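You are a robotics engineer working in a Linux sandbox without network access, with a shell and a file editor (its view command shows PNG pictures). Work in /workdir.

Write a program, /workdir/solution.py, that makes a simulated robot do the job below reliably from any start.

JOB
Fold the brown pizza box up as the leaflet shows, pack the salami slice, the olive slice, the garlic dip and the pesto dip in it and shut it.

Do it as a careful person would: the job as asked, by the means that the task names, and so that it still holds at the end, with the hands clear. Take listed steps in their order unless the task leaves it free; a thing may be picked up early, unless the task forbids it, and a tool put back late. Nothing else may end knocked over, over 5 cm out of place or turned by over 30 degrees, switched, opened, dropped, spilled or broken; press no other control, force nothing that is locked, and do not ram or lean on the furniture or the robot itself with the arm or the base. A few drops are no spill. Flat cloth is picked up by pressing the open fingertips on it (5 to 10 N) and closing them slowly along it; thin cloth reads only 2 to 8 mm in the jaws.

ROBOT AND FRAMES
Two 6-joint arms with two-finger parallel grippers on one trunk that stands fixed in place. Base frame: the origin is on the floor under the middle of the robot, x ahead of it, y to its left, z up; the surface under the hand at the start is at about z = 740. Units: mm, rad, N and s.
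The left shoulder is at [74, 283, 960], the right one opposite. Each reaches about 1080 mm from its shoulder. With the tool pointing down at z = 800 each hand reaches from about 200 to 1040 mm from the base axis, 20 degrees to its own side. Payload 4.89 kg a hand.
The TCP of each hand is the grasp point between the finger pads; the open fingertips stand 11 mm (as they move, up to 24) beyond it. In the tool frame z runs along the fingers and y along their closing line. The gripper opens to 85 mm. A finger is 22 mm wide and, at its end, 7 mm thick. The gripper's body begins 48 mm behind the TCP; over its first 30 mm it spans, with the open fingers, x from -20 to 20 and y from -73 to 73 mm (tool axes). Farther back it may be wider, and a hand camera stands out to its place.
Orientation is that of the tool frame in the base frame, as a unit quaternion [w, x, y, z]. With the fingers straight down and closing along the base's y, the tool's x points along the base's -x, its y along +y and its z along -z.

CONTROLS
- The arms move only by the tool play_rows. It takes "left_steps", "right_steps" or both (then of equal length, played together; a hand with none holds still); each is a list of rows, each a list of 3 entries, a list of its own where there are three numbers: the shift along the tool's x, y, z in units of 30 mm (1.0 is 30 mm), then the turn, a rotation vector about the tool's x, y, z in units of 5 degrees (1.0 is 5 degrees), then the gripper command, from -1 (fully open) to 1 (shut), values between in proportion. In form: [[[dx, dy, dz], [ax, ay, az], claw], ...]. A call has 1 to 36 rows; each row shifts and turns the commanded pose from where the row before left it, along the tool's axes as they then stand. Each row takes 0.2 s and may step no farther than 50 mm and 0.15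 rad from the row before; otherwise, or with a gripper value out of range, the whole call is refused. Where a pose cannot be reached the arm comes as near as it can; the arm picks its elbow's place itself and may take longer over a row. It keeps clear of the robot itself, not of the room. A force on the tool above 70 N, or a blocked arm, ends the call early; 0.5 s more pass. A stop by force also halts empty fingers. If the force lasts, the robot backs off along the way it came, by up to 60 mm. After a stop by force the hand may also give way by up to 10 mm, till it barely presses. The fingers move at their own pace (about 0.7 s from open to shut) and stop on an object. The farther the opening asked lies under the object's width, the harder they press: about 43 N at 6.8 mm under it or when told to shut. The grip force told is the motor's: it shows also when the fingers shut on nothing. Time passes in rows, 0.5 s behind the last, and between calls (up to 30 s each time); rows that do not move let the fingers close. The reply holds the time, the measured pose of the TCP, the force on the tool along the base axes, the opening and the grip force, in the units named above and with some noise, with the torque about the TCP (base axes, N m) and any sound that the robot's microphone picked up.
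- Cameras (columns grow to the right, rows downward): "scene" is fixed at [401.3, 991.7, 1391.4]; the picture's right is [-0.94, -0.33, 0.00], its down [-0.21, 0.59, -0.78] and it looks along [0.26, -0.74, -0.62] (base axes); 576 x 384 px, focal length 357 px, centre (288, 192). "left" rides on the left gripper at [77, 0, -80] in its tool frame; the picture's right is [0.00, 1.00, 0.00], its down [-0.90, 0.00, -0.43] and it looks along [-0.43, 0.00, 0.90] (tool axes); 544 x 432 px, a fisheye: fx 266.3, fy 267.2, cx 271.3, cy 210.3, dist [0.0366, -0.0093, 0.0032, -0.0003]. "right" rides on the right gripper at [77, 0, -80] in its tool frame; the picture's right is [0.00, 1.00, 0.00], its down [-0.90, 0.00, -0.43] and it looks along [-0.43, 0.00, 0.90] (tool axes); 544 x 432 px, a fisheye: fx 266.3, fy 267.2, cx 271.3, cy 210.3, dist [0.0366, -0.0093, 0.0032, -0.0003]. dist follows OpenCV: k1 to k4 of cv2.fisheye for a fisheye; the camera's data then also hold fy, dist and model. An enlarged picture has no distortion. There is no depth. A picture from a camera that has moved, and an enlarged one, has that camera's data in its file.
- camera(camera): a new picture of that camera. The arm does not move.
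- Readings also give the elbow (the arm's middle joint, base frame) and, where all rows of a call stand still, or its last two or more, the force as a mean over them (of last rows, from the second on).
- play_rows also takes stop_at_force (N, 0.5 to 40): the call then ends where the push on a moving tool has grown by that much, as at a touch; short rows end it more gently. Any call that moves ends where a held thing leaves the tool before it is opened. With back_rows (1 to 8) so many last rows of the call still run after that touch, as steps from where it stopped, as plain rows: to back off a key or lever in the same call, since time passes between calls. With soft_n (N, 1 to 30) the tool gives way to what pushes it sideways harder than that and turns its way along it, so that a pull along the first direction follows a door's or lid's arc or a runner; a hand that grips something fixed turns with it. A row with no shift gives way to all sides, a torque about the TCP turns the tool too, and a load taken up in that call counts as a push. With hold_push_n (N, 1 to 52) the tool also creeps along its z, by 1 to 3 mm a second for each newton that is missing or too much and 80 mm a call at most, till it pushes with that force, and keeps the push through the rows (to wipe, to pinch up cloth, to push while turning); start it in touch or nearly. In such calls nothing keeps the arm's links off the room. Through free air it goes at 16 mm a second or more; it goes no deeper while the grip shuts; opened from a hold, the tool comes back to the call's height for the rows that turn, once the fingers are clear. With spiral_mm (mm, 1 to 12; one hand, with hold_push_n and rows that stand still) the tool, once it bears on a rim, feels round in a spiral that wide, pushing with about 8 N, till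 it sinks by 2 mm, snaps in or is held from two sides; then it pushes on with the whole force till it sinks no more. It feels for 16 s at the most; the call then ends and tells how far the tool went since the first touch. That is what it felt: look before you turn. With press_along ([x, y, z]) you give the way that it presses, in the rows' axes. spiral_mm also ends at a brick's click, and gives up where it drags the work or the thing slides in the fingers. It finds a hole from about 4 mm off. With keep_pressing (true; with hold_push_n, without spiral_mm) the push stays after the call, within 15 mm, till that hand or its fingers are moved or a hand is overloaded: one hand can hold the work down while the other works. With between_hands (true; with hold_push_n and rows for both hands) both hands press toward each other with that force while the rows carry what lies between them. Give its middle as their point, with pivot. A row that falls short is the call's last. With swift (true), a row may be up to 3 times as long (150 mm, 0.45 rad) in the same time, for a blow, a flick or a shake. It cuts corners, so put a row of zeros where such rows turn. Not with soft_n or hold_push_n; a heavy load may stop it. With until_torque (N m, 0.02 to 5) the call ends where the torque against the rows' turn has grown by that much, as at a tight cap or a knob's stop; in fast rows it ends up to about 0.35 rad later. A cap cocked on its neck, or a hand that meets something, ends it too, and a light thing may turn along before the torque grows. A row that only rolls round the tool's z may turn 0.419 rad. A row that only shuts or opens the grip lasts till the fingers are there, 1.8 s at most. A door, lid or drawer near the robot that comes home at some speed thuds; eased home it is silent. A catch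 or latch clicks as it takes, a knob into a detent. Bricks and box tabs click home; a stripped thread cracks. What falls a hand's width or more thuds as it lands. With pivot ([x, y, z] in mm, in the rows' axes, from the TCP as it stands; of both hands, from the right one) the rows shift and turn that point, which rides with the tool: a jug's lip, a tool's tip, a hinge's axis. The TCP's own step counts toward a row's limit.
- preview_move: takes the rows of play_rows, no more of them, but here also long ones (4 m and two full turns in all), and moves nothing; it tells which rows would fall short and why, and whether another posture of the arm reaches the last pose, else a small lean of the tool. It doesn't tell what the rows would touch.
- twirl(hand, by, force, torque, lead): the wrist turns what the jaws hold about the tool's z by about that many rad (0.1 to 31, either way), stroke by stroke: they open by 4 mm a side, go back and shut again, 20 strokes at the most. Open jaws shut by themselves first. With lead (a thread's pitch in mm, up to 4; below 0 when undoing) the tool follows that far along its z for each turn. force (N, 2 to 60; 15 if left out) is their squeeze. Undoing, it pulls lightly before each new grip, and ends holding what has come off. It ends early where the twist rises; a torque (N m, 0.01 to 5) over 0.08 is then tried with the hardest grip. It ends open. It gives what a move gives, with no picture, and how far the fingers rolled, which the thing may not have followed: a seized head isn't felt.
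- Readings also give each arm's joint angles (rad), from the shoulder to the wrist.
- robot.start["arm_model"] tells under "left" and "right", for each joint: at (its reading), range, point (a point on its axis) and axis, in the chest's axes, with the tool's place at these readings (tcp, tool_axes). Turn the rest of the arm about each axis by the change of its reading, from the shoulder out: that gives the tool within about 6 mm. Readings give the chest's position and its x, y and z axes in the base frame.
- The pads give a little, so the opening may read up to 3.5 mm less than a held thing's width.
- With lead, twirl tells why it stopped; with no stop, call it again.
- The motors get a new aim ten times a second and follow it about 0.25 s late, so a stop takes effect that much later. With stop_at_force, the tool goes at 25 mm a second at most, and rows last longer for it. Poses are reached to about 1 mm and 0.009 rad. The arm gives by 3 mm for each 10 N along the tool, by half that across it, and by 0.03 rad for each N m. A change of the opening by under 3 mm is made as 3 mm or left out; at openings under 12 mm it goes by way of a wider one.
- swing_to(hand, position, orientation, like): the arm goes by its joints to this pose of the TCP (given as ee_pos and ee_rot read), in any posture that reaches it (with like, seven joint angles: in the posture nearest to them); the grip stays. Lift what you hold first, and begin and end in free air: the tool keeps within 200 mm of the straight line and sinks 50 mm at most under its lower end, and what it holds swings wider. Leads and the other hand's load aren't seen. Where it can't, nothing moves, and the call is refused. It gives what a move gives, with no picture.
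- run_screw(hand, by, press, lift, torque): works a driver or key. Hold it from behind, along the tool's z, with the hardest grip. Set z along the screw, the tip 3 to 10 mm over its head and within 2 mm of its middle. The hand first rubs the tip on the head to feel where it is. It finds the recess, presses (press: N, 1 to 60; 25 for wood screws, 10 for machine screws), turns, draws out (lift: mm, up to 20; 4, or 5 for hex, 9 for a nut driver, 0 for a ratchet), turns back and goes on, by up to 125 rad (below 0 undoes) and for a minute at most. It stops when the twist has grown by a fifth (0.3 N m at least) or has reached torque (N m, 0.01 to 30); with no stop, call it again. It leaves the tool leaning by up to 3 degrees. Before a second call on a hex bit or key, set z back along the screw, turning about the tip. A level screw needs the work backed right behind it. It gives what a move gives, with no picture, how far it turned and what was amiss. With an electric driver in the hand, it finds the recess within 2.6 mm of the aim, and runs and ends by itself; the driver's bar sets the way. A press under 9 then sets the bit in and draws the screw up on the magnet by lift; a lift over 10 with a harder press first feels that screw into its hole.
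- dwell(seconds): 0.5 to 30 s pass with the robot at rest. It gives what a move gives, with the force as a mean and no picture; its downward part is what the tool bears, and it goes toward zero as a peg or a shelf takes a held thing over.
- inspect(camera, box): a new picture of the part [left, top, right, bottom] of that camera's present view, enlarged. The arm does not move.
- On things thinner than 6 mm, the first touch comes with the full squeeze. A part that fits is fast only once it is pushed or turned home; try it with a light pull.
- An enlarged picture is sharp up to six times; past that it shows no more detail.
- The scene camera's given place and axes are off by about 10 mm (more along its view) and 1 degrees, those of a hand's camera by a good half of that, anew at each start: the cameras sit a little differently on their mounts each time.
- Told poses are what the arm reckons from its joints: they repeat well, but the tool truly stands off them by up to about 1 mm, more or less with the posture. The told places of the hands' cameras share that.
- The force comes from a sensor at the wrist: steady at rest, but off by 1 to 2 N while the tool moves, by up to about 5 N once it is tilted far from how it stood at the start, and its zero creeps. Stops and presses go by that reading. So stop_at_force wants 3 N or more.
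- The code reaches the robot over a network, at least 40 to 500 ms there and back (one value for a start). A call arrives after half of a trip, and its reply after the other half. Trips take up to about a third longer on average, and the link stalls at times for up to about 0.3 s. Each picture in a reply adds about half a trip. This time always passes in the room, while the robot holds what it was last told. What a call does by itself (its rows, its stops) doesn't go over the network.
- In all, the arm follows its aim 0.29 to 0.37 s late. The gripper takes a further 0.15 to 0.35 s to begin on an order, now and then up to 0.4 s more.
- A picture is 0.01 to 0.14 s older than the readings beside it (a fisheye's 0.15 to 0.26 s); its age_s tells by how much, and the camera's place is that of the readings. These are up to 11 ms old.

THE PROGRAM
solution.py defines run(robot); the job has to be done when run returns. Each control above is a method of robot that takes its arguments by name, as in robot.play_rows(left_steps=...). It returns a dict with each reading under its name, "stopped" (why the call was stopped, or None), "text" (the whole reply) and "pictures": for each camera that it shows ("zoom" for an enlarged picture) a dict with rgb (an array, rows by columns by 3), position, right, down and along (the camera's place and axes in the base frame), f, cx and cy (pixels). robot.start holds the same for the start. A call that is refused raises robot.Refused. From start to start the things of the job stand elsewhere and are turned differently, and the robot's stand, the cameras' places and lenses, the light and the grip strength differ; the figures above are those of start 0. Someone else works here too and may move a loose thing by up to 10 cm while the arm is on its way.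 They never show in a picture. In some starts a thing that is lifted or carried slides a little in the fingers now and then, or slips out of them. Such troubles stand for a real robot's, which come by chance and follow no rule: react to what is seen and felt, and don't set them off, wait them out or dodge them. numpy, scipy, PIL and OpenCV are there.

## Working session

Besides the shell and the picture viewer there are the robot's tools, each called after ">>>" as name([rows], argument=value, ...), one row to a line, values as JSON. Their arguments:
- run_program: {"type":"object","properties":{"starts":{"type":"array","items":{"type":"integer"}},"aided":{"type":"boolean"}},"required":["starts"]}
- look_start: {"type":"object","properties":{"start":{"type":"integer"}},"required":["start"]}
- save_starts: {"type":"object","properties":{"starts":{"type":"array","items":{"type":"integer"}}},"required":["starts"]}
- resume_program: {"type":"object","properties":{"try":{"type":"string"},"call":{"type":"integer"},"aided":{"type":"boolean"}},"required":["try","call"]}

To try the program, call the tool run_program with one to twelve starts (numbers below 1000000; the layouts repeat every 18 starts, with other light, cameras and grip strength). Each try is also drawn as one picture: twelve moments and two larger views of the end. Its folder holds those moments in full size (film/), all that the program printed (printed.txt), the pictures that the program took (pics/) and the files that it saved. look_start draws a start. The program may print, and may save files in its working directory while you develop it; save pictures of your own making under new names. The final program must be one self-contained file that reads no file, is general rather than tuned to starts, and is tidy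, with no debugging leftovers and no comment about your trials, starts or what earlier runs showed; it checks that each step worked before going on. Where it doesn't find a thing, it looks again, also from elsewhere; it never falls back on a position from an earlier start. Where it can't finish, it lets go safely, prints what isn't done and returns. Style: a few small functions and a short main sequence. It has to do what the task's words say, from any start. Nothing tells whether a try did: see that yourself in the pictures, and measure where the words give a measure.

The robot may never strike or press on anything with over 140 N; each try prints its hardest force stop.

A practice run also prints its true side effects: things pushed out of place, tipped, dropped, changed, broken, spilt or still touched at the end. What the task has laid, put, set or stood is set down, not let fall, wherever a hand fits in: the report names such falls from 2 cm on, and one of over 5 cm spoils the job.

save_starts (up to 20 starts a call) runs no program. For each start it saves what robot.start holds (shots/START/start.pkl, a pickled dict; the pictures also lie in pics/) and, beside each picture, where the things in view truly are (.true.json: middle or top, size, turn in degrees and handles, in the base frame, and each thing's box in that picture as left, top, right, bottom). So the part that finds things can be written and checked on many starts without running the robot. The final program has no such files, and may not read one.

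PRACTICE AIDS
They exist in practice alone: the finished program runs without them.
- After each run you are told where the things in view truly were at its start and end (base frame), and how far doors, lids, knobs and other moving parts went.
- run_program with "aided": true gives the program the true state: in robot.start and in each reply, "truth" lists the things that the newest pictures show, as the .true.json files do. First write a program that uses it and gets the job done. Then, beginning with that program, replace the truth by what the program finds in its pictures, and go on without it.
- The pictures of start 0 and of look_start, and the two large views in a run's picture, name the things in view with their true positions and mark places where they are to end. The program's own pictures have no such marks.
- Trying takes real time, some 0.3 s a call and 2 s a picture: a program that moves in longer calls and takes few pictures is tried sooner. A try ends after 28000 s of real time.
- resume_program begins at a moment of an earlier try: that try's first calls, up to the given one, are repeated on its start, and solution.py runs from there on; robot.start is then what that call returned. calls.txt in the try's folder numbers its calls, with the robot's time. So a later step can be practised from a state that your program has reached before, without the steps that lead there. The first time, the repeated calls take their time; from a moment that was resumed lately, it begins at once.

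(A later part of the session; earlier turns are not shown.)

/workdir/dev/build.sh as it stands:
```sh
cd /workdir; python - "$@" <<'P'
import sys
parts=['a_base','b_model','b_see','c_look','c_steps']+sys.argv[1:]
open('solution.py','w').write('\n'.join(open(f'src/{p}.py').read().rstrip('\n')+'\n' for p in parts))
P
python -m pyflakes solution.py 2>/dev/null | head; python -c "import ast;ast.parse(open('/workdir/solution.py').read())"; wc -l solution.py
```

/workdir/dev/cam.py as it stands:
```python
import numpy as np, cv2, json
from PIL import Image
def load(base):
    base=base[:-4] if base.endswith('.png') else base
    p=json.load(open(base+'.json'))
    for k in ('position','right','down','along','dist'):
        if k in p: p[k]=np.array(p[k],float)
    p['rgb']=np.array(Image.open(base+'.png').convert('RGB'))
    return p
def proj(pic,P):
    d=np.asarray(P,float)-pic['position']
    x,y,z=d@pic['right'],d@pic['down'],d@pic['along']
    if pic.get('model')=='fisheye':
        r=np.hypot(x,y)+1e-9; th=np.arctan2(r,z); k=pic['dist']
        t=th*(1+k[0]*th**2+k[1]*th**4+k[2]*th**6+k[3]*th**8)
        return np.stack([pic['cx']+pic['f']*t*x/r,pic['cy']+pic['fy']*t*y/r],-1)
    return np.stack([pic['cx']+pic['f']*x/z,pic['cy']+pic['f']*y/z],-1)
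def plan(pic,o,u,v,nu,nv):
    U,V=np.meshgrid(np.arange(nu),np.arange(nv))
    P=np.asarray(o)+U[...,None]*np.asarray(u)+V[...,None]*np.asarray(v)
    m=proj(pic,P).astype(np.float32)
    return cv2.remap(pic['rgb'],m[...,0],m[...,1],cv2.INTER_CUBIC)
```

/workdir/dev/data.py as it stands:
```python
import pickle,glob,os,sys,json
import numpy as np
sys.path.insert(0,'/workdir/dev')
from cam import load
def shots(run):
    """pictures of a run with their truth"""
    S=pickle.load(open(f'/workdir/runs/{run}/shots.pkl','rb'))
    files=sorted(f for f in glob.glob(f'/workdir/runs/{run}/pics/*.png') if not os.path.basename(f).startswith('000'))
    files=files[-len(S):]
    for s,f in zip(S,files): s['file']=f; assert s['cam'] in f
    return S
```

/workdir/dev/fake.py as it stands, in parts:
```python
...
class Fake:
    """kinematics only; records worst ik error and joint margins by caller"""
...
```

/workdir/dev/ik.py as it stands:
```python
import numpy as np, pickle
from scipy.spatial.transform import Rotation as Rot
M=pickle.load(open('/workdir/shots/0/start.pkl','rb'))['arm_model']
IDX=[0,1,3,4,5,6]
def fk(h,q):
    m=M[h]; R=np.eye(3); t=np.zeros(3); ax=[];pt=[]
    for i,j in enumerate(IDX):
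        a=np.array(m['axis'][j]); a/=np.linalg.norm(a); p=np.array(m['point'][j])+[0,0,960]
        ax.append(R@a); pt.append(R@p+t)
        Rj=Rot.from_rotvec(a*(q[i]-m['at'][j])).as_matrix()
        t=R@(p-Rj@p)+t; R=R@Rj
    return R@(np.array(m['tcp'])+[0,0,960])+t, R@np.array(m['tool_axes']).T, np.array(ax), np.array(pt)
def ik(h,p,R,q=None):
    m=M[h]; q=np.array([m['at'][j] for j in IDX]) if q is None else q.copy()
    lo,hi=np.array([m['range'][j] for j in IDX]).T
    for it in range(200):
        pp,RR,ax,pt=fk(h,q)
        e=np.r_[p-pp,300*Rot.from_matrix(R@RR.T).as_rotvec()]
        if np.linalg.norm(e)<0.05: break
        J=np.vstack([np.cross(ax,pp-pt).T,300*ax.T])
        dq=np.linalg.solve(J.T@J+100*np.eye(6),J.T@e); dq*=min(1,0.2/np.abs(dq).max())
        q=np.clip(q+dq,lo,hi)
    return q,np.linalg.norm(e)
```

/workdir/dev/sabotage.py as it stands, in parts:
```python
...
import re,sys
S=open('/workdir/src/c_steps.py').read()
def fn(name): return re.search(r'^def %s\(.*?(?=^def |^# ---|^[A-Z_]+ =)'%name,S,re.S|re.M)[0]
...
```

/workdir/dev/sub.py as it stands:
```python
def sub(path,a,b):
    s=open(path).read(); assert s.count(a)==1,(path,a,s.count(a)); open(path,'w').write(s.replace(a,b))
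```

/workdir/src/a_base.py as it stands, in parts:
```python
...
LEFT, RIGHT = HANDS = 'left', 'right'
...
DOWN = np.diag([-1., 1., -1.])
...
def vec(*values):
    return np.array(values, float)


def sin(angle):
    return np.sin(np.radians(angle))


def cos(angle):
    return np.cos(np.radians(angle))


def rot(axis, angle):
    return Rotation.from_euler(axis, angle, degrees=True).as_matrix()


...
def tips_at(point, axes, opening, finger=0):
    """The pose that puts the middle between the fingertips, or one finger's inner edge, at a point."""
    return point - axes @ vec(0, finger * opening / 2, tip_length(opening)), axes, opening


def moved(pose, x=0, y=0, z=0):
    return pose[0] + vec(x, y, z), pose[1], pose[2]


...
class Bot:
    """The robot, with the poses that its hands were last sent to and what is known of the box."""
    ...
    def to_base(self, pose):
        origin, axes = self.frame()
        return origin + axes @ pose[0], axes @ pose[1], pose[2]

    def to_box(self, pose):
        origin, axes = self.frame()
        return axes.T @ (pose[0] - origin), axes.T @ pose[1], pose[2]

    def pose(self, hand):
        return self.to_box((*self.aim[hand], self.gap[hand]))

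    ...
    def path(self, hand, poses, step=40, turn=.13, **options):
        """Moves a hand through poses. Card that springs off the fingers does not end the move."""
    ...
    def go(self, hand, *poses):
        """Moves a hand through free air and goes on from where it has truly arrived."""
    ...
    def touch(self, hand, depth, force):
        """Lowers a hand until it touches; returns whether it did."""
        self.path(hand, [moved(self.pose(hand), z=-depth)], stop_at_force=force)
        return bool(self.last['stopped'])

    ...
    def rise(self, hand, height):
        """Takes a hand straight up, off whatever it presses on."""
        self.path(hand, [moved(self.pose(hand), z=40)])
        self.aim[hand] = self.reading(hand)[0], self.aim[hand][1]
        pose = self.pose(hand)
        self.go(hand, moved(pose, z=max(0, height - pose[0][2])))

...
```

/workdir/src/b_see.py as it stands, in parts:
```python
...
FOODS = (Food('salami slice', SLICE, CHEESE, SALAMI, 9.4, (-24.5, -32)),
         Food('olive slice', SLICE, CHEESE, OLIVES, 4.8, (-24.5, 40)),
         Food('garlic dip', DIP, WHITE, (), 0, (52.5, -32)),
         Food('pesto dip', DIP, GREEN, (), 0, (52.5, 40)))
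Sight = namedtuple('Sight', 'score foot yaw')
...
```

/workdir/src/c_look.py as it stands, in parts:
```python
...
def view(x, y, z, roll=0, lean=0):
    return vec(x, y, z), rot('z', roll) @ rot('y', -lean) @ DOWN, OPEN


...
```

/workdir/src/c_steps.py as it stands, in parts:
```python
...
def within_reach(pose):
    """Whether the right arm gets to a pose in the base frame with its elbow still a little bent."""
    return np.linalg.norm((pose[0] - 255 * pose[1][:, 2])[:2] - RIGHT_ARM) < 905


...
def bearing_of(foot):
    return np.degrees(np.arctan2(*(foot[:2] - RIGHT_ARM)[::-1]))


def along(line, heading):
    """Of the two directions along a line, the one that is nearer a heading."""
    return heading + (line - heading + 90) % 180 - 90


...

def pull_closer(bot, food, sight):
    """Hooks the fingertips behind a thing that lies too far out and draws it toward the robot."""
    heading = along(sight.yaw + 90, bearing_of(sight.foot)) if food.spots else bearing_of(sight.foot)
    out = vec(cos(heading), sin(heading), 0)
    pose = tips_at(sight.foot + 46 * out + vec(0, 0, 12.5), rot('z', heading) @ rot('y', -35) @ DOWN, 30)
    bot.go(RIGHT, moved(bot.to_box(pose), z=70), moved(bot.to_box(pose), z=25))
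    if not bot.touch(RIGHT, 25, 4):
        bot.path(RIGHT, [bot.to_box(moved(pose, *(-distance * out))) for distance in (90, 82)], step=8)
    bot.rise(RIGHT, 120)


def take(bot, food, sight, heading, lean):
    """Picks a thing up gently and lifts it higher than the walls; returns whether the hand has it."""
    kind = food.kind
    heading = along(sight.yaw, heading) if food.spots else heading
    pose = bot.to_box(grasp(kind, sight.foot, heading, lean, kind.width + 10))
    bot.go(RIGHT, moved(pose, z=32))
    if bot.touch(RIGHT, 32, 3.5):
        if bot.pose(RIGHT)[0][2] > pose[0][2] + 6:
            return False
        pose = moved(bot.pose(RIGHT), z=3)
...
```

```bash
cd /workdir
python - <<'E'
import glob,re,pickle,numpy as np
L={l['k']:l for l in pickle.load(open('/workdir/dev/lay.pkl','rb'))}
R={}
for f in glob.glob('/workdir/runs/05[3-9]*/log.txt')+glob.glob('/workdir/runs/06*/log.txt'):
    k=int(re.search(r'start(\d+)',f)[1])%18; m=re.search(r'EDGE \((\S+) (\S+)\)',open(f).read())
    if m: R.setdefault(k,[]).append(float(m[2])-L[k]['y0'])
for k in sorted(R): print(k,L[k]['edge'],L[k]['y0'],np.round(R[k]),'goal',round(max(max(R[k])+L[k]['y0']+238,140)))
E
head -c 1500 dev/fake.py
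```

```text
0 500.0 50.0 [-32.] goal 256
1 650.0 -100.0 [-4. -4. -4. -2. -4.] goal 140
2 600.0 -100.0 [-50.] goal 140
3 550.0 -50.0 [-26. -26. -28. -26.] goal 162
4 550.0 0.0 [-18. -18.] goal 220
5 650.0 -100.0 [-9.] goal 140
6 550.0 -50.0 [-68.] goal 140
7 600.0 -50.0 [-40.] goal 148
8 600.0 0.0 [-63.] goal 175
9 650.0 -100.0 [-23.] goal 140
10 500.0 0.0 [-74.] goal 164
11 600.0 -50.0 [-56.] goal 140
12 650.0 50.0 [-53.] goal 235
13 550.0 0.0 [-106.] goal 140
14 550.0 -100.0 [-29.] goal 140
15 650.0 -100.0 [-92.] goal 140
16 550.0 50.0 [-29.] goal 259
17 500.0 -100.0 [-34.] goal 140
import sys; sys.path.insert(0,'/workdir/dev')
import numpy as np
from ik import ik,fk,M,IDX
from scipy.spatial.transform import Rotation as Rot
class Fake:
    """kinematics only; records worst ik error and joint margins by caller"""
    def __init__(s):
        s.q={h:np.array([M[h]['at'][j] for j in IDX]) for h in ('left','right')}
        s.c={h:fk(h,s.q[h])[:2] for h in s.q}; s.op={h:85. for h in s.q}; s.log={}; s.tag=''; s.start=s.reply(); s.pts=[]
    def reply(s,stop=None):
        d={'stopped':stop,'text':''}
        for h in s.q:
            x,y,z,w=Rot.from_matrix(s.c[h][1]).as_quat()
            d.update({h+'_ee_pos':s.c[h][0].tolist(),h+'_ee_rot':[w,x,y,z],h+'_opening':s.op[h],h+'_contact_force':[0,0,0],h+'_grasp_force':0})
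        return d
    def dwell(s,seconds): return s.reply()
    def play_rows(s,left_steps=None,right_steps=None,stop_at_force=None,**k):
        for h,rows in (('left',left_steps),('right',right_steps)):
            for d,a,g in rows or []:
                assert np.linalg.norm(d)*30<=50.01 and np.radians(np.linalg.norm(a)*5)<=.1501
                p,R=s.c[h]; d=np.array(d)*30
                if stop_at_force: d=d/np.linalg.norm(d)*7
                s.c[h]=p+R@d,R@Rot.from_rotvec(np.radians(np.array(a)*5)).as_matrix(); s.op[h]=(1-g)*42.5
                s.q[h],e=ik(h,*s.c[h],s.q[h]); q=s.q[h]
                L=s.log.setdefault((s.tag,h[0]),dict(e=0,elb=[9,-9],w1=[9,-9],w2=[9,-9],roll=[9,-9],xmax=0))
                L['e']=max(L['e'],e)
       
```

```bash
cd /workdir && python - <<'E'
exec(open('dev/sub.py').read())
import re
S=open('src/c_steps.py').read()
old=re.search(r'^def pull_closer\(.*?(?=^def )',S,re.S|re.M)[0]
new='''def pull_closer(bot, food, sight):
    """Hooks the fingertips behind a thing that lies too far out and draws it toward the robot."""
    heading = along(sight.yaw + 90, bearing_of(sight.foot)) if food.spots else bearing_of(sight.foot)
    out = vec(cos(heading), sin(heading), 0)

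    def hook(lean, roll, z, drawn=0):
        tips = sight.foot + (food.kind.width / 2 + 21 - drawn) * out + vec(0, 0, z)
        return bot.to_box(tips_at(tips, rot('z', heading) @ rot('y', -lean) @ rot('z', roll) @ DOWN, 30))

    lean, roll, z = 35, 0, 12.5
    if not within_reach(bot.to_base(hook(lean, roll, z))):
        lean, roll, z = 55, 180, food.kind.top + 2.5    # a flatter hand reaches farther, but needs its camera on top
    above = hook(35, roll / 2, 160, 130)
    bot.go(RIGHT, above, hook(lean, roll, z + 110, 90), hook(lean, roll, z + 70), hook(lean, roll, z + 25))
    z += 25 * bot.touch(RIGHT, 25, 4) and bot.pose(RIGHT)[0][2] - hook(lean, roll, z)[0][2]
    bot.path(RIGHT, [hook(lean, roll, z, drawn) for drawn in (90, 82)], step=8)
    bot.go(RIGHT, hook(lean, roll, z + 110, 82), above)


'''
new=new.replace("    z += 25 * bot.touch(RIGHT, 25, 4) and bot.pose(RIGHT)[0][2] - hook(lean, roll, z)[0][2]\n","    if bot.touch(RIGHT, 25, 4):\n        z += bot.pose(RIGHT)[0][2] - hook(lean, roll, z)[0][2]\n")
sub('src/c_steps.py',old,new)
E
cat > dev/mc2.py <<'E'
exec(open('/workdir/dev/V.py').read())
import pickle, ik as IK
from fake import Fake
print([np.round(IK.M['right']['range'][j],2) for j in IK.IDX])
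for name,foot,yaw in (('salami slice',(1025,-189),114),('salami slice',(1021,-108),73),('salami slice',(1071,-258),73),('salami slice',(1071,-108),73),('salami slice',(1025,-39),114),('garlic dip',(1052,-32),0),('pesto dip',(1094,-251),0),('pesto dip',(1094,-101),0)):
    f=[f for f in FOODS if f.name==name][0]; r=Fake(); b=Bot(r); b.edge=650; b.place=vec(760,150,20)
    v=b.to_box(moved(view(-150,-80,230,lean=8),870,-100,750)); b.go(RIGHT,v); q0=r.q['right'].copy(); r.tag='pull'
    pull_closer(b,f,Sight(1,vec(*foot,750),yaw)); r.tag='back'; b.go(RIGHT,v)
    print(name,foot,{k:np.round(x,2).tolist() for k,x in r.log['pull','r'].items()},np.round(r.q['right']-q0,2)[-1])
E
python dev/mc2.py
```

```text
[array([-2.97,  2.97]), array([-1.66,  1.95]), array([0.03, 2.86]), array([-1.15,  4.76]), array([-2.97,  2.97]), array([-3.05,  3.05])]
salami slice (1025, -189) {'e': 0.05, 'elb': [0.47, 1.44], 'w1': [2.17, 2.72], 'w2': [1.34, 1.57], 'roll': [-0.35, 0.07], 'xmax': 949.73} 0.0
salami slice (1021, -108) {'e': 0.03, 'elb': [0.32, 1.4], 'w1': [2.07, 3.02], 'w2': [1.64, 2.1], 'roll': [-2.79, 0.07], 'xmax': 889.63} 0.0
salami slice (1071, -258) {'e': 0.03, 'elb': [0.29, 1.41], 'w1': [2.07, 3.1], 'w2': [1.64, 1.96], 'roll': [-2.91, 0.05], 'xmax': 939.63} 0.0
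salami slice (1071, -108) {'e': 270.58, 'elb': [0.03, 1.39], 'w1': [2.07, 2.85], 'w2': [1.64, 2.08], 'roll': [-2.8, 0.07], 'xmax': 939.63} 0.0
salami slice (1025, -39) {'e': 66.39, 'elb': [0.36, 1.44], 'w1': [2.09, 3.19], 'w2': [1.38, 1.67], 'roll': [-3.05, 0.05], 'xmax': 899.51} 0.0
garlic dip (1052, -32) {'e': 180.55, 'elb': [0.03, 1.43], 'w1': [2.09, 3.12], 'w2': [1.43, 1.67], 'roll': [-3.05, 0.06], 'xmax': 921.28} 0.0
pesto dip (1094, -251) {'e': 55.98, 'elb': [0.26, 1.43], 'w1': [2.09, 3.17], 'w2': [1.43, 1.68], 'roll': [-3.05, 0.04], 'xmax': 955.47} 0.0
pesto dip (1094, -101) {'e': 180.12, 'elb': [0.03, 1.42], 'w1': [2.09, 3.06], 'w2': [1.44, 1.68], 'roll': [-3.05, 0.05], 'xmax': 959.87} 0.0
```

```bash
cd /workdir && cat > dev/mc3.py <<'E'
exec(open('/workdir/dev/V.py').read())
import ik as IK
for y in (-250,-100,-30):
  for dh in (0,-30,15):
    row=[]
    for lean,roll in ((35,0),(45,160),(55,160),(62,160),(70,160)):
        best=[]
        for z in (20,90):
            q=np.array([.05,.47,1.39,2.6,1.57,-2.7*(roll>0)]); x=900
            while x<1300:
                foot=vec(x,y,750); h=bearing_of(foot)+dh; out=vec(cos(h),sin(h),0)
                p,R,_=tips_at(foot+46*out+vec(0,0,z),rot('z',h)@rot('y',-lean)@rot('z',roll)@DOWN,30)
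                q2,e=IK.ik('right',p,R,q)
                if e>1 or q2[2]<.15: break
                q=q2; x+=5
            best.append(x-5)
        row.append(f'{lean}:{best} r{q[5]:.2f}')
    print(y,dh,*row)
E
python dev/mc3.py
```

```text
-250 0 35:[1055, 1055] r-0.12 45:[1080, 1080] r-2.90 55:[1090, 1095] r-2.88 62:[1090, 1100] r-2.87 70:[1085, 1100] r-2.85
-250 -30 35:[1040, 1040] r0.36 45:[1060, 1065] r-2.46 55:[1065, 1075] r-2.51 62:[1065, 1075] r-2.55 70:[1055, 1070] r-2.61
-250 15 35:[1055, 1055] r-0.37 45:[895, 895] r-2.70 55:[895, 895] r-2.70 62:[895, 895] r-2.70 70:[1080, 1095] r-2.97
-100 0 35:[1020, 1020] r-0.12 45:[1040, 1045] r-2.90 55:[1055, 1060] r-2.88 62:[1055, 1065] r-2.87 70:[1050, 1060] r-2.85
-100 -30 35:[1005, 1005] r0.36 45:[1020, 1025] r-2.46 55:[1030, 1035] r-2.51 62:[1025, 1035] r-2.55 70:[1015, 1030] r-2.61
-100 15 35:[1015, 1015] r-0.37 45:[895, 895] r-2.70 55:[895, 895] r-2.70 62:[1050, 1060] r-3.03 70:[1045, 1055] r-2.97
-30 0 35:[990, 990] r-0.12 45:[1015, 1020] r-2.90 55:[1030, 1035] r-2.88 62:[1030, 1040] r-2.87 70:[1025, 1035] r-2.85
-30 -30 35:[980, 975] r0.36 45:[995, 1000] r-2.46 55:[1005, 1010] r-2.51 62:[1000, 1010] r-2.55 70:[990, 1005] r-2.61
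-30 15 35:[990, 990] r-0.37 45:[895, 895] r-2.70 55:[895, 895] r-2.70 62:[1025, 1035] r-3.03 70:[1015, 1030] r-2.97
```

```bash
cd /workdir && python - <<'E'
exec(open('dev/sub.py').read())
import re
S=open('src/c_steps.py').read()
old=re.search(r'^def pull_closer\(.*?(?=^def )',S,re.S|re.M)[0]
new='''def pull_closer(bot, food, sight):
    """Hooks the fingertips behind a thing that lies too far out and draws it toward the robot."""
    ahead = bearing_of(sight.foot)
    heading = (ahead + along(sight.yaw + 90, ahead)) / 2 if food.spots else ahead
    out = vec(cos(heading), sin(heading), 0)
    steep, flat = (tips_at(sight.foot + 46 * out + vec(0, 0, z), rot('z', heading) @ rot('y', -lean) @ DOWN, 30)
                   for lean, z in ((35, 12.5), (45, 16)))
    pose = bot.to_box(steep if within_reach(steep) else flat)
    bot.go(RIGHT, moved(pose, z=70), moved(pose, z=25))
    bot.touch(RIGHT, 25, 4)
    hooked = bot.to_base(bot.pose(RIGHT))
    bot.path(RIGHT, [bot.to_box(moved(hooked, *(-distance * out))) for distance in (90, 82)], step=8)
    bot.rise(RIGHT, 120)


'''
sub('src/c_steps.py',old,new)
E
python dev/mc2.py | cut -c1-120
cat > src/z_exp.py <<'E'

_wr=within_reach
def within_reach(pose):
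    far=pose[0][0]>900
    return _wr(moved(pose,x=40*far))
_ft=free_table
def free_table(picture,place):
    e,l=_ft(picture,place)
    return e,(52. if l>-20 and place[1]>250 else l)
E
bash dev/build.sh z_log z_exp
```

```text
[array([-2.97,  2.97]), array([-1.66,  1.95]), array([0.03, 2.86]), array([-1.15,  4.76]), array([-2.97,  2.97]), array(
salami slice (1025, -189) {'e': 0.03, 'elb': [0.48, 1.41], 'w1': [2.13, 2.75], 'w2': [1.41, 1.59], 'roll': [-0.23, 0.12]
salami slice (1021, -108) {'e': 19.89, 'elb': [0.03, 1.4], 'w1': [2.12, 2.68], 'w2': [1.6, 1.69], 'roll': [0.16, 0.18], 
salami slice (1071, -258) {'e': 0.04, 'elb': [0.31, 1.42], 'w1': [2.14, 2.95], 'w2': [1.6, 1.66], 'roll': [0.08, 0.15], 
salami slice (1071, -108) {'e': 227.65, 'elb': [0.03, 1.41], 'w1': [2.13, 2.82], 'w2': [1.6, 1.72], 'roll': [0.14, 0.17]
salami slice (1025, -39) {'e': 0.05, 'elb': [0.08, 1.41], 'w1': [2.15, 2.93], 'w2': [1.43, 1.59], 'roll': [-0.14, 0.14],
garlic dip (1052, -32) {'e': 243.62, 'elb': [0.03, 1.41], 'w1': [2.13, 2.84], 'w2': [1.46, 1.59], 'roll': [-0.11, 0.14],
pesto dip (1094, -251) {'e': 154.76, 'elb': [0.03, 1.42], 'w1': [2.14, 2.9], 'w2': [1.45, 1.59], 'roll': [-0.12, 0.13], 
pesto dip (1094, -101) {'e': 310.42, 'elb': [0.03, 1.4], 'w1': [2.13, 2.78], 'w2': [1.46, 1.59], 'roll': [-0.11, 0.14], 
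1197 solution.py
```

>>> run_program(starts=[48,51,44,54], aided=true)

```text
start 48: the program ran to its end; ended at 107 s after 57 calls; force stops 0; side effects: none; picture: runs/066_start48/film.png
truly, at the start (base frame, mm): brown pizza box middle [814.0, 304.0, 741.0], turned 33.0 degrees; salami slice middle [791.0, -80.0, 760.0], turned -78.0 degrees; brown pizza box inside top [813.0, 306.0, 743.0], turned 33.0 degrees; olive slice middle [871.0, -64.0, 760.0], turned -78.0 degrees; garlic dip middle [946.0, -13.0, 763.0], turned -78.0 degrees; pesto dip middle [999.0, -74.0, 763.0], turned -78.0 degrees; bristle head middle [678.0, -325.0, 759.0], turned -90.0 degrees; soap valve middle [748.0, -255.0, 752.0], turned -90.0 degrees; pump spring middle [778.0, -325.0, 753.0], turned -90.0 degrees; brown pizza box left back ear middle [651.0, 343.0, 741.0], turned to 0.0 degrees (shut 90.0, open 0.0); brown pizza box left lid wing middle [593.0, 449.0, 741.0], turned to 0.0 degrees (shut 90.0, open 0.0); pump piston middle [848.0, -280.0, 754.0], turned -90.0 degrees; brush stand middle [758.0, -440.0, 751.0], turned -90.0 degrees; brown pizza box left side middle [716.0, 241.0, 741.0], turned to 0.0 degrees (shut 90.0, open 0.0); brown pizza box back wall middle [748.0, 407.0, 741.0], turned to -0.0 degrees (shut 90.0, open 0.0); brown pizza box lid middle [685.0, 504.0, 741.0], turned to -0.0 degrees (shut 90.0, open 0.0)
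truly, at the end (base frame, mm): brown pizza box middle [760.0, 292.0, 742.0], turned 1.0 degrees; salami slice middle [791.0, -80.0, 760.0], turned -78.0 degrees; brown pizza box inside top [760.0, 294.0, 743.0], turned 1.0 degrees; olive slice middle [871.0, -64.0, 760.0], turned -78.0 degrees; garlic dip middle [946.0, -13.0, 763.0], turned -78.0 degrees; pesto dip middle [999.0, -74.0, 763.0], turned -78.0 degrees; brown pizza box front wall middle [762.0, 171.0, 742.0], turned to -0.0 degrees (shut 90.0, open 0.0); brown pizza box wall top middle [763.0, 142.0, 742.0], turned to 0.3 degrees (shut 90.0, open 0.0); brown pizza box inner wall middle [763.0, 114.0, 742.0], turned to -0.0 degrees (shut 90.0, open 0.0); brown pizza box left front ear middle [646.0, 168.0, 742.0], turned to 0.0 degrees (shut 90.0, open 0.0); brown pizza box right front ear middle [879.0, 172.0, 742.0], turned to 0.1 degrees (shut 90.0, open 0.0); brown pizza box left side middle [644.0, 291.0, 742.0], turned to 0.0 degrees (shut 90.0, open 0.0); brown pizza box right side middle [877.0, 294.0, 742.0], turned to 0.0 degrees (shut 90.0, open 0.0); brown pizza box back wall middle [758.0, 414.0, 742.0], turned to -0.0 degrees (shut 90.0, open 0.0); brown pizza box lid middle [756.0, 531.0, 741.0], turned to 0.0 degrees (shut 90.0, open 0.0); brown pizza box right back ear middle [875.0, 416.0, 742.0], turned to 0.0 degrees (shut 90.0, open 0.0)
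truly, parts that move: brown pizza box left back ear turns from 90 (shut) to 0 (open) degrees: 0 at the start, 0 to 0 on the way, 0 at the end; brown pizza box left lid wing turns from 90 (shut) to 0 (open) degrees: 0 at the start, 0 to 0.2 on the way, 0.2 at the end; brown pizza box left side turns from 90 (shut) to 0 (open) degrees: 0 at the start, 0 to 0 on the way, 0 at the end; brown pizza box back wall turns from 90 (shut) to 0 (open) degrees: -0 at the start, -0 to -0 on the way, -0 at the end; brown pizza box lid turns from 90 (shut) to 0 (open) degrees: -0 at the start, -0 to -0 on the way, 0 at the end; brown pizza box right back ear turns from 90 (shut) to 0 (open) degrees: 0 at the start, 0 to 0 on the way, 0 at the end; brown pizza box right side turns from 90 (shut) to 0 (open) degrees: 0 at the start, 0 to 0 on the way, 0 at the end; brown pizza box right lid wing turns from 90 (shut) to 0 (open) degrees: 0 at the start, 0 to 0.2 on the way, 0.2 at the end
Stopped, as the base cannot be held down. Not done: folding the tray, folding the lid, packing the food, shutting the box

start 51: the program ran to its end; ended at 780 s after 327 calls; force stops 0; side effects: none; picture: runs/066_start51/film.png
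truly, at the start (base frame, mm): brown pizza box middle [813.0, 68.0, 741.0], turned 19.0 degrees; salami slice middle [1025.0, -189.0, 760.0], turned 114.0 degrees; brown pizza box inside top [812.0, 70.0, 743.0], turned 19.0 degrees; olive slice middle [950.0, -223.0, 760.0], turned 114.0 degrees; garlic dip middle [889.0, -289.0, 763.0], turned 114.0 degrees; pesto dip middle [824.0, -241.0, 763.0], turned 114.0 degrees; brown pizza box left back ear middle [663.0, 144.0, 741.0], turned to 0.0 degrees (shut 90.0, open 0.0); brown pizza box left side middle [702.0, 30.0, 741.0], turned to 0.0 degrees (shut 90.0, open 0.0); brown pizza box left lid wing middle [633.0, 261.0, 741.0], turned to 0.0 degrees (shut 90.0, open 0.0); soap valve middle [748.0, -405.0, 752.0], turned -90.0 degrees; bristle head middle [678.0, -475.0, 759.0], turned -90.0 degrees; pump spring middle [778.0, -475.0, 753.0], turned -90.0 degrees; brown pizza box back wall middle [773.0, 183.0, 741.0], turned to -0.0 degrees (shut 90.0, open 0.0); pump piston middle [848.0, -430.0, 754.0], turned -90.0 degrees; brown pizza box left front ear middle [742.0, -86.0, 741.0], turned to -0.0 degrees (shut 90.0, open 0.0); brown pizza box lid middle [735.0, 293.0, 741.0], turned to 0.0 degrees (shut 90.0, open 0.0)
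truly, at the end (base frame, mm): brown pizza box middle [764.0, 136.0, 741.0], turned 20.0 degrees; salami slice middle [868.0, -228.0, 760.0], turned 103.0 degrees; brown pizza box inside top [763.0, 138.0, 743.0], turned 20.0 degrees; olive slice middle [823.0, -253.0, 760.0], turned 103.0 degrees; pesto dip middle [800.0, 193.0, 756.0], turned 122.0 degrees; brown pizza box lid flap middle [670.0, 392.0, 907.0], turned to 66.0 degrees (shut 90.0, open 0.0); serving board middle [934.0, -230.0, 745.0], turned 114.0 degrees; brown pizza box right lid wing middle [777.0, 351.0, 847.0], turned to 93.0 degrees (shut 90.0, open 0.0); brown pizza box lid middle [692.0, 331.0, 830.0], turned to 1.6 degrees (shut 90.0, open 0.0); pump piston middle [848.0, -430.0, 754.0], turned -90.0 degrees; brown pizza box wall top middle [796.0, 48.0, 792.0], turned to 87.6 degrees (shut 90.0, open 0.0); brown pizza box left lid wing middle [615.0, 292.0, 847.0], turned to 93.6 degrees (shut 90.0, open 0.0); soap valve middle [748.0, -405.0, 752.0], turned -90.0 degrees; brown pizza box front wall middle [797.0, 45.0, 767.0], turned to 89.4 degrees (shut 90.0, open 0.0); brown pizza box inner wall middle [795.0, 52.0, 767.0], turned to 91.5 degrees (shut 90.0, open 0.0); pump spring middle [778.0, -475.0, 753.0], turned -90.0 degrees
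truly, parts that move: brown pizza box left back ear turns from 90 (shut) to 0 (open) degrees: 0 at the start, -7.6 to 144.7 on the way, 86.9 at the end; brown pizza box left side turns from 90 (shut) to 0 (open) degrees: 0 at the start, 0 to 138.3 on the way, 90.7 at the end; brown pizza box left lid wing turns from 90 (shut) to 0 (open) degrees: 0 at the start, 0 to 156.5 on the way, 93.6 at the end; brown pizza box back wall turns from 90 (shut) to 0 (open) degrees: -0 at the start, -0 to 88.3 on the way, 37.4 at the end; brown pizza box left front ear turns from 90 (shut) to 0 (open) degrees: -0 at the start, -7.7 to 144.8 on the way, 89.6 at the end; brown pizza box lid turns from 90 (shut) to 0 (open) degrees: 0 at the start, -0.5 to 13.5 on the way, 1.6 at the end; brown pizza box right back ear turns from 90 (shut) to 0 (open) degrees: 0 at the start, -5.8 to 143.8 on the way, 85.8 at the end; brown pizza box right side turns from 90 (shut) to 0 (open) degrees: 0 at the start, 0 to 137.4 on the way, 89.9 at the end
Stopped, as the salami slice cannot be brought to its place. Not done: packing the food, shutting the box

start 44: the program ran to its end; ended at 789 s after 304 calls; force stops 0; side effects: none; picture: runs/066_start44/film.png
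truly, at the start (base frame, mm): brown pizza box middle [774.0, 219.0, 741.0], turned 11.0 degrees; salami slice middle [838.0, -121.0, 760.0], turned -89.0 degrees; brown pizza box inside top [774.0, 221.0, 743.0], turned 11.0 degrees; olive slice middle [920.0, -119.0, 760.0], turned -89.0 degrees; garlic dip middle [1002.0, -83.0, 763.0], turned -89.0 degrees; pesto dip middle [1044.0, -152.0, 763.0], turned -89.0 degrees; bristle head middle [628.0, -375.0, 759.0], turned -90.0 degrees; soap valve middle [698.0, -305.0, 752.0], turned -90.0 degrees; brown pizza box left back ear middle [637.0, 316.0, 741.0], turned to 0.0 degrees (shut 90.0, open 0.0); pump spring middle [728.0, -375.0, 753.0], turned -90.0 degrees; brown pizza box left lid wing middle [624.0, 436.0, 741.0], turned to 0.0 degrees (shut 90.0, open 0.0); brown pizza box back wall middle [751.0, 339.0, 741.0], turned to -0.0 degrees (shut 90.0, open 0.0); pump piston middle [798.0, -330.0, 754.0], turned -90.0 degrees; brown pizza box lid middle [730.0, 453.0, 741.0], turned to 0.0 degrees (shut 90.0, open 0.0); brown pizza box left side middle [660.0, 197.0, 741.0], turned to 0.0 degrees (shut 90.0, open 0.0); brush stand middle [708.0, -490.0, 751.0], turned -90.0 degrees
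truly, at the end (base frame, mm): brown pizza box middle [716.0, 143.0, 741.0], turned 19.0 degrees; salami slice middle [701.0, 105.0, 753.0], turned -161.0 degrees; brown pizza box inside top [715.0, 145.0, 743.0], turned 19.0 degrees; olive slice middle [680.0, 174.0, 753.0], turned -161.0 degrees; garlic dip middle [774.0, 129.0, 756.0], turned -89.0 degrees; pesto dip middle [749.0, 198.0, 756.0], turned -86.0 degrees; brown pizza box wall top middle [746.0, 55.0, 792.0], turned to 87.5 degrees (shut 90.0, open 0.0); brown pizza box lid flap middle [743.0, 63.0, 771.0], turned to 87.1 degrees (shut 90.0, open 0.0); brown pizza box front wall middle [747.0, 52.0, 767.0], turned to 89.4 degrees (shut 90.0, open 0.0); brown pizza box inner wall middle [745.0, 58.0, 767.0], turned to 91.7 degrees (shut 90.0, open 0.0); brown pizza box left front ear middle [687.0, 35.0, 767.0], turned to 89.6 degrees (shut 90.0, open 0.0); brown pizza box lid middle [713.0, 150.0, 791.0], turned to 92.5 degrees (shut 90.0, open 0.0); brown pizza box right lid wing middle [795.0, 175.0, 772.0], turned to 94.2 degrees (shut 90.0, open 0.0); brown pizza box right side middle [802.0, 173.0, 767.0], turned to 89.4 degrees (shut 90.0, open 0.0); brown pizza box left lid wing middle [633.0, 119.0, 772.0], turned to 93.6 degrees (shut 90.0, open 0.0); brown pizza box left side middle [629.0, 113.0, 767.0], turned to 89.8 degrees (shut 90.0, open 0.0)
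truly, parts that move: brown pizza box left back ear turns from 90 (shut) to 0 (open) degrees: 0 at the start, -9.7 to 144.1 on the way, 89.4 at the end; brown pizza box left lid wing turns from 90 (shut) to 0 (open) degrees: 0 at the start, -0.2 to 156.8 on the way, 93.6 at the end; brown pizza box back wall turns from 90 (shut) to 0 (open) degrees: -0 at the start, -0 to 90.5 on the way, 87.5 at the end; brown pizza box lid turns from 90 (shut) to 0 (open) degrees: 0 at the start, -0.9 to 92.5 on the way, 92.5 at the end; brown pizza box left side turns from 90 (shut) to 0 (open) degrees: 0 at the start, 0 to 139.2 on the way, 89.8 at the end; brown pizza box right back ear turns from 90 (shut) to 0 (open) degrees: 0 at the start, -5 to 142.1 on the way, 89.4 at the end; brown pizza box right side turns from 90 (shut) to 0 (open) degrees: 0 at the start, 0 to 137 on the way, 89.4 at the end; brown pizza box right lid wing turns from 90 (shut) to 0 (open) degrees: 0 at the start, 0 to 158 on the way, 94.2 at the end

start 54: the program ran to its end; ended at 781 s after 297 calls; force stops 0; side effects: none; picture: runs/066_start54/film.png
truly, at the start (base frame, mm): brown pizza box middle [662.0, 275.0, 741.0], turned 18.0 degrees; salami slice middle [921.0, -108.0, 760.0], turned 73.0 degrees; brown pizza box inside top [662.0, 276.0, 743.0], turned 18.0 degrees; olive slice middle [843.0, -83.0, 760.0], turned 73.0 degrees; garlic dip middle [753.0, -92.0, 763.0], turned 73.0 degrees; pesto dip middle [736.0, -13.0, 763.0], turned 73.0 degrees; soap valve middle [598.0, -255.0, 752.0], turned -90.0 degrees; bristle head middle [528.0, -325.0, 759.0], turned -90.0 degrees; brown pizza box back wall middle [625.0, 391.0, 741.0], turned to -0.0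 degrees (shut 90.0, open 0.0); pump spring middle [628.0, -325.0, 753.0], turned -90.0 degrees; brown pizza box right back ear middle [737.0, 426.0, 741.0], turned to 0.0 degrees (shut 90.0, open 0.0); pump piston middle [698.0, -280.0, 754.0], turned -90.0 degrees; brown pizza box right side middle [774.0, 310.0, 741.0], turned to 0.0 degrees (shut 90.0, open 0.0); brown pizza box lid middle [590.0, 502.0, 741.0], turned to 0.0 degrees (shut 90.0, open 0.0); brown pizza box left back ear middle [515.0, 355.0, 741.0], turned to 0.0 degrees (shut 90.0, open 0.0); brown pizza box right lid wing middle [691.0, 537.0, 741.0], turned to 0.0 degrees (shut 90.0, open 0.0)
truly, at the end (base frame, mm): brown pizza box middle [659.0, 216.0, 741.0], turned 15.0 degrees; salami slice middle [644.0, 179.0, 753.0], turned 15.0 degrees; brown pizza box inside top [659.0, 218.0, 743.0], turned 15.0 degrees; olive slice middle [625.0, 249.0, 753.0], turned 15.0 degrees; garlic dip middle [720.0, 200.0, 756.0], turned 69.0 degrees; pesto dip middle [701.0, 270.0, 756.0], turned 57.0 degrees; brown pizza box wall top middle [683.0, 126.0, 792.0], turned to 86.6 degrees (shut 90.0, open 0.0); brown pizza box lid flap middle [681.0, 134.0, 773.0], turned to 87.6 degrees (shut 90.0, open 0.0); brown pizza box front wall middle [684.0, 122.0, 767.0], turned to 89.4 degrees (shut 90.0, open 0.0); brown pizza box inner wall middle [682.0, 129.0, 767.0], turned to 92.6 degrees (shut 90.0, open 0.0); brown pizza box lid middle [657.0, 223.0, 792.0], turned to 92.0 degrees (shut 90.0, open 0.0); brown pizza box right lid wing middle [741.0, 241.0, 773.0], turned to 94.5 degrees (shut 90.0, open 0.0); brown pizza box right side middle [748.0, 239.0, 767.0], turned to 90.1 degrees (shut 90.0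, open 0.0); brown pizza box left lid wing middle [575.0, 197.0, 773.0], turned to 93.9 degrees (shut 90.0, open 0.0); brown pizza box left side middle [571.0, 192.0, 767.0], turned to 90.7 degrees (shut 90.0, open 0.0); serving board middle [825.0, -78.0, 745.0], turned 73.0 degrees
truly, parts that move: brown pizza box back wall turns from 90 (shut) to 0 (open) degrees: -0 at the start, -0.1 to 90.5 on the way, 87.4 at the end; brown pizza box right back ear turns from 90 (shut) to 0 (open) degrees: 0 at the start, -8 to 143.2 on the way, 89.4 at the end; brown pizza box right side turns from 90 (shut) to 0 (open) degrees: 0 at the start, 0 to 138.5 on the way, 90.1 at the end; brown pizza box lid turns from 90 (shut) to 0 (open) degrees: 0 at the start, -0.5 to 92 on the way, 92 at the end; brown pizza box left back ear turns from 90 (shut) to 0 (open) degrees: 0 at the start, -10.7 to 144.7 on the way, 89.5 at the end; brown pizza box right lid wing turns from 90 (shut) to 0 (open) degrees: 0 at the start, -0.1 to 158.4 on the way, 94.5 at the end; brown pizza box left side turns from 90 (shut) to 0 (open) degrees: 0 at the start, 0 to 139.8 on the way, 90.7 at the end; brown pizza box left lid wing turns from 90 (shut) to 0 (open) degrees: 0 at the start, 0 to 157.3 on the way, 93.9 at the end
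```

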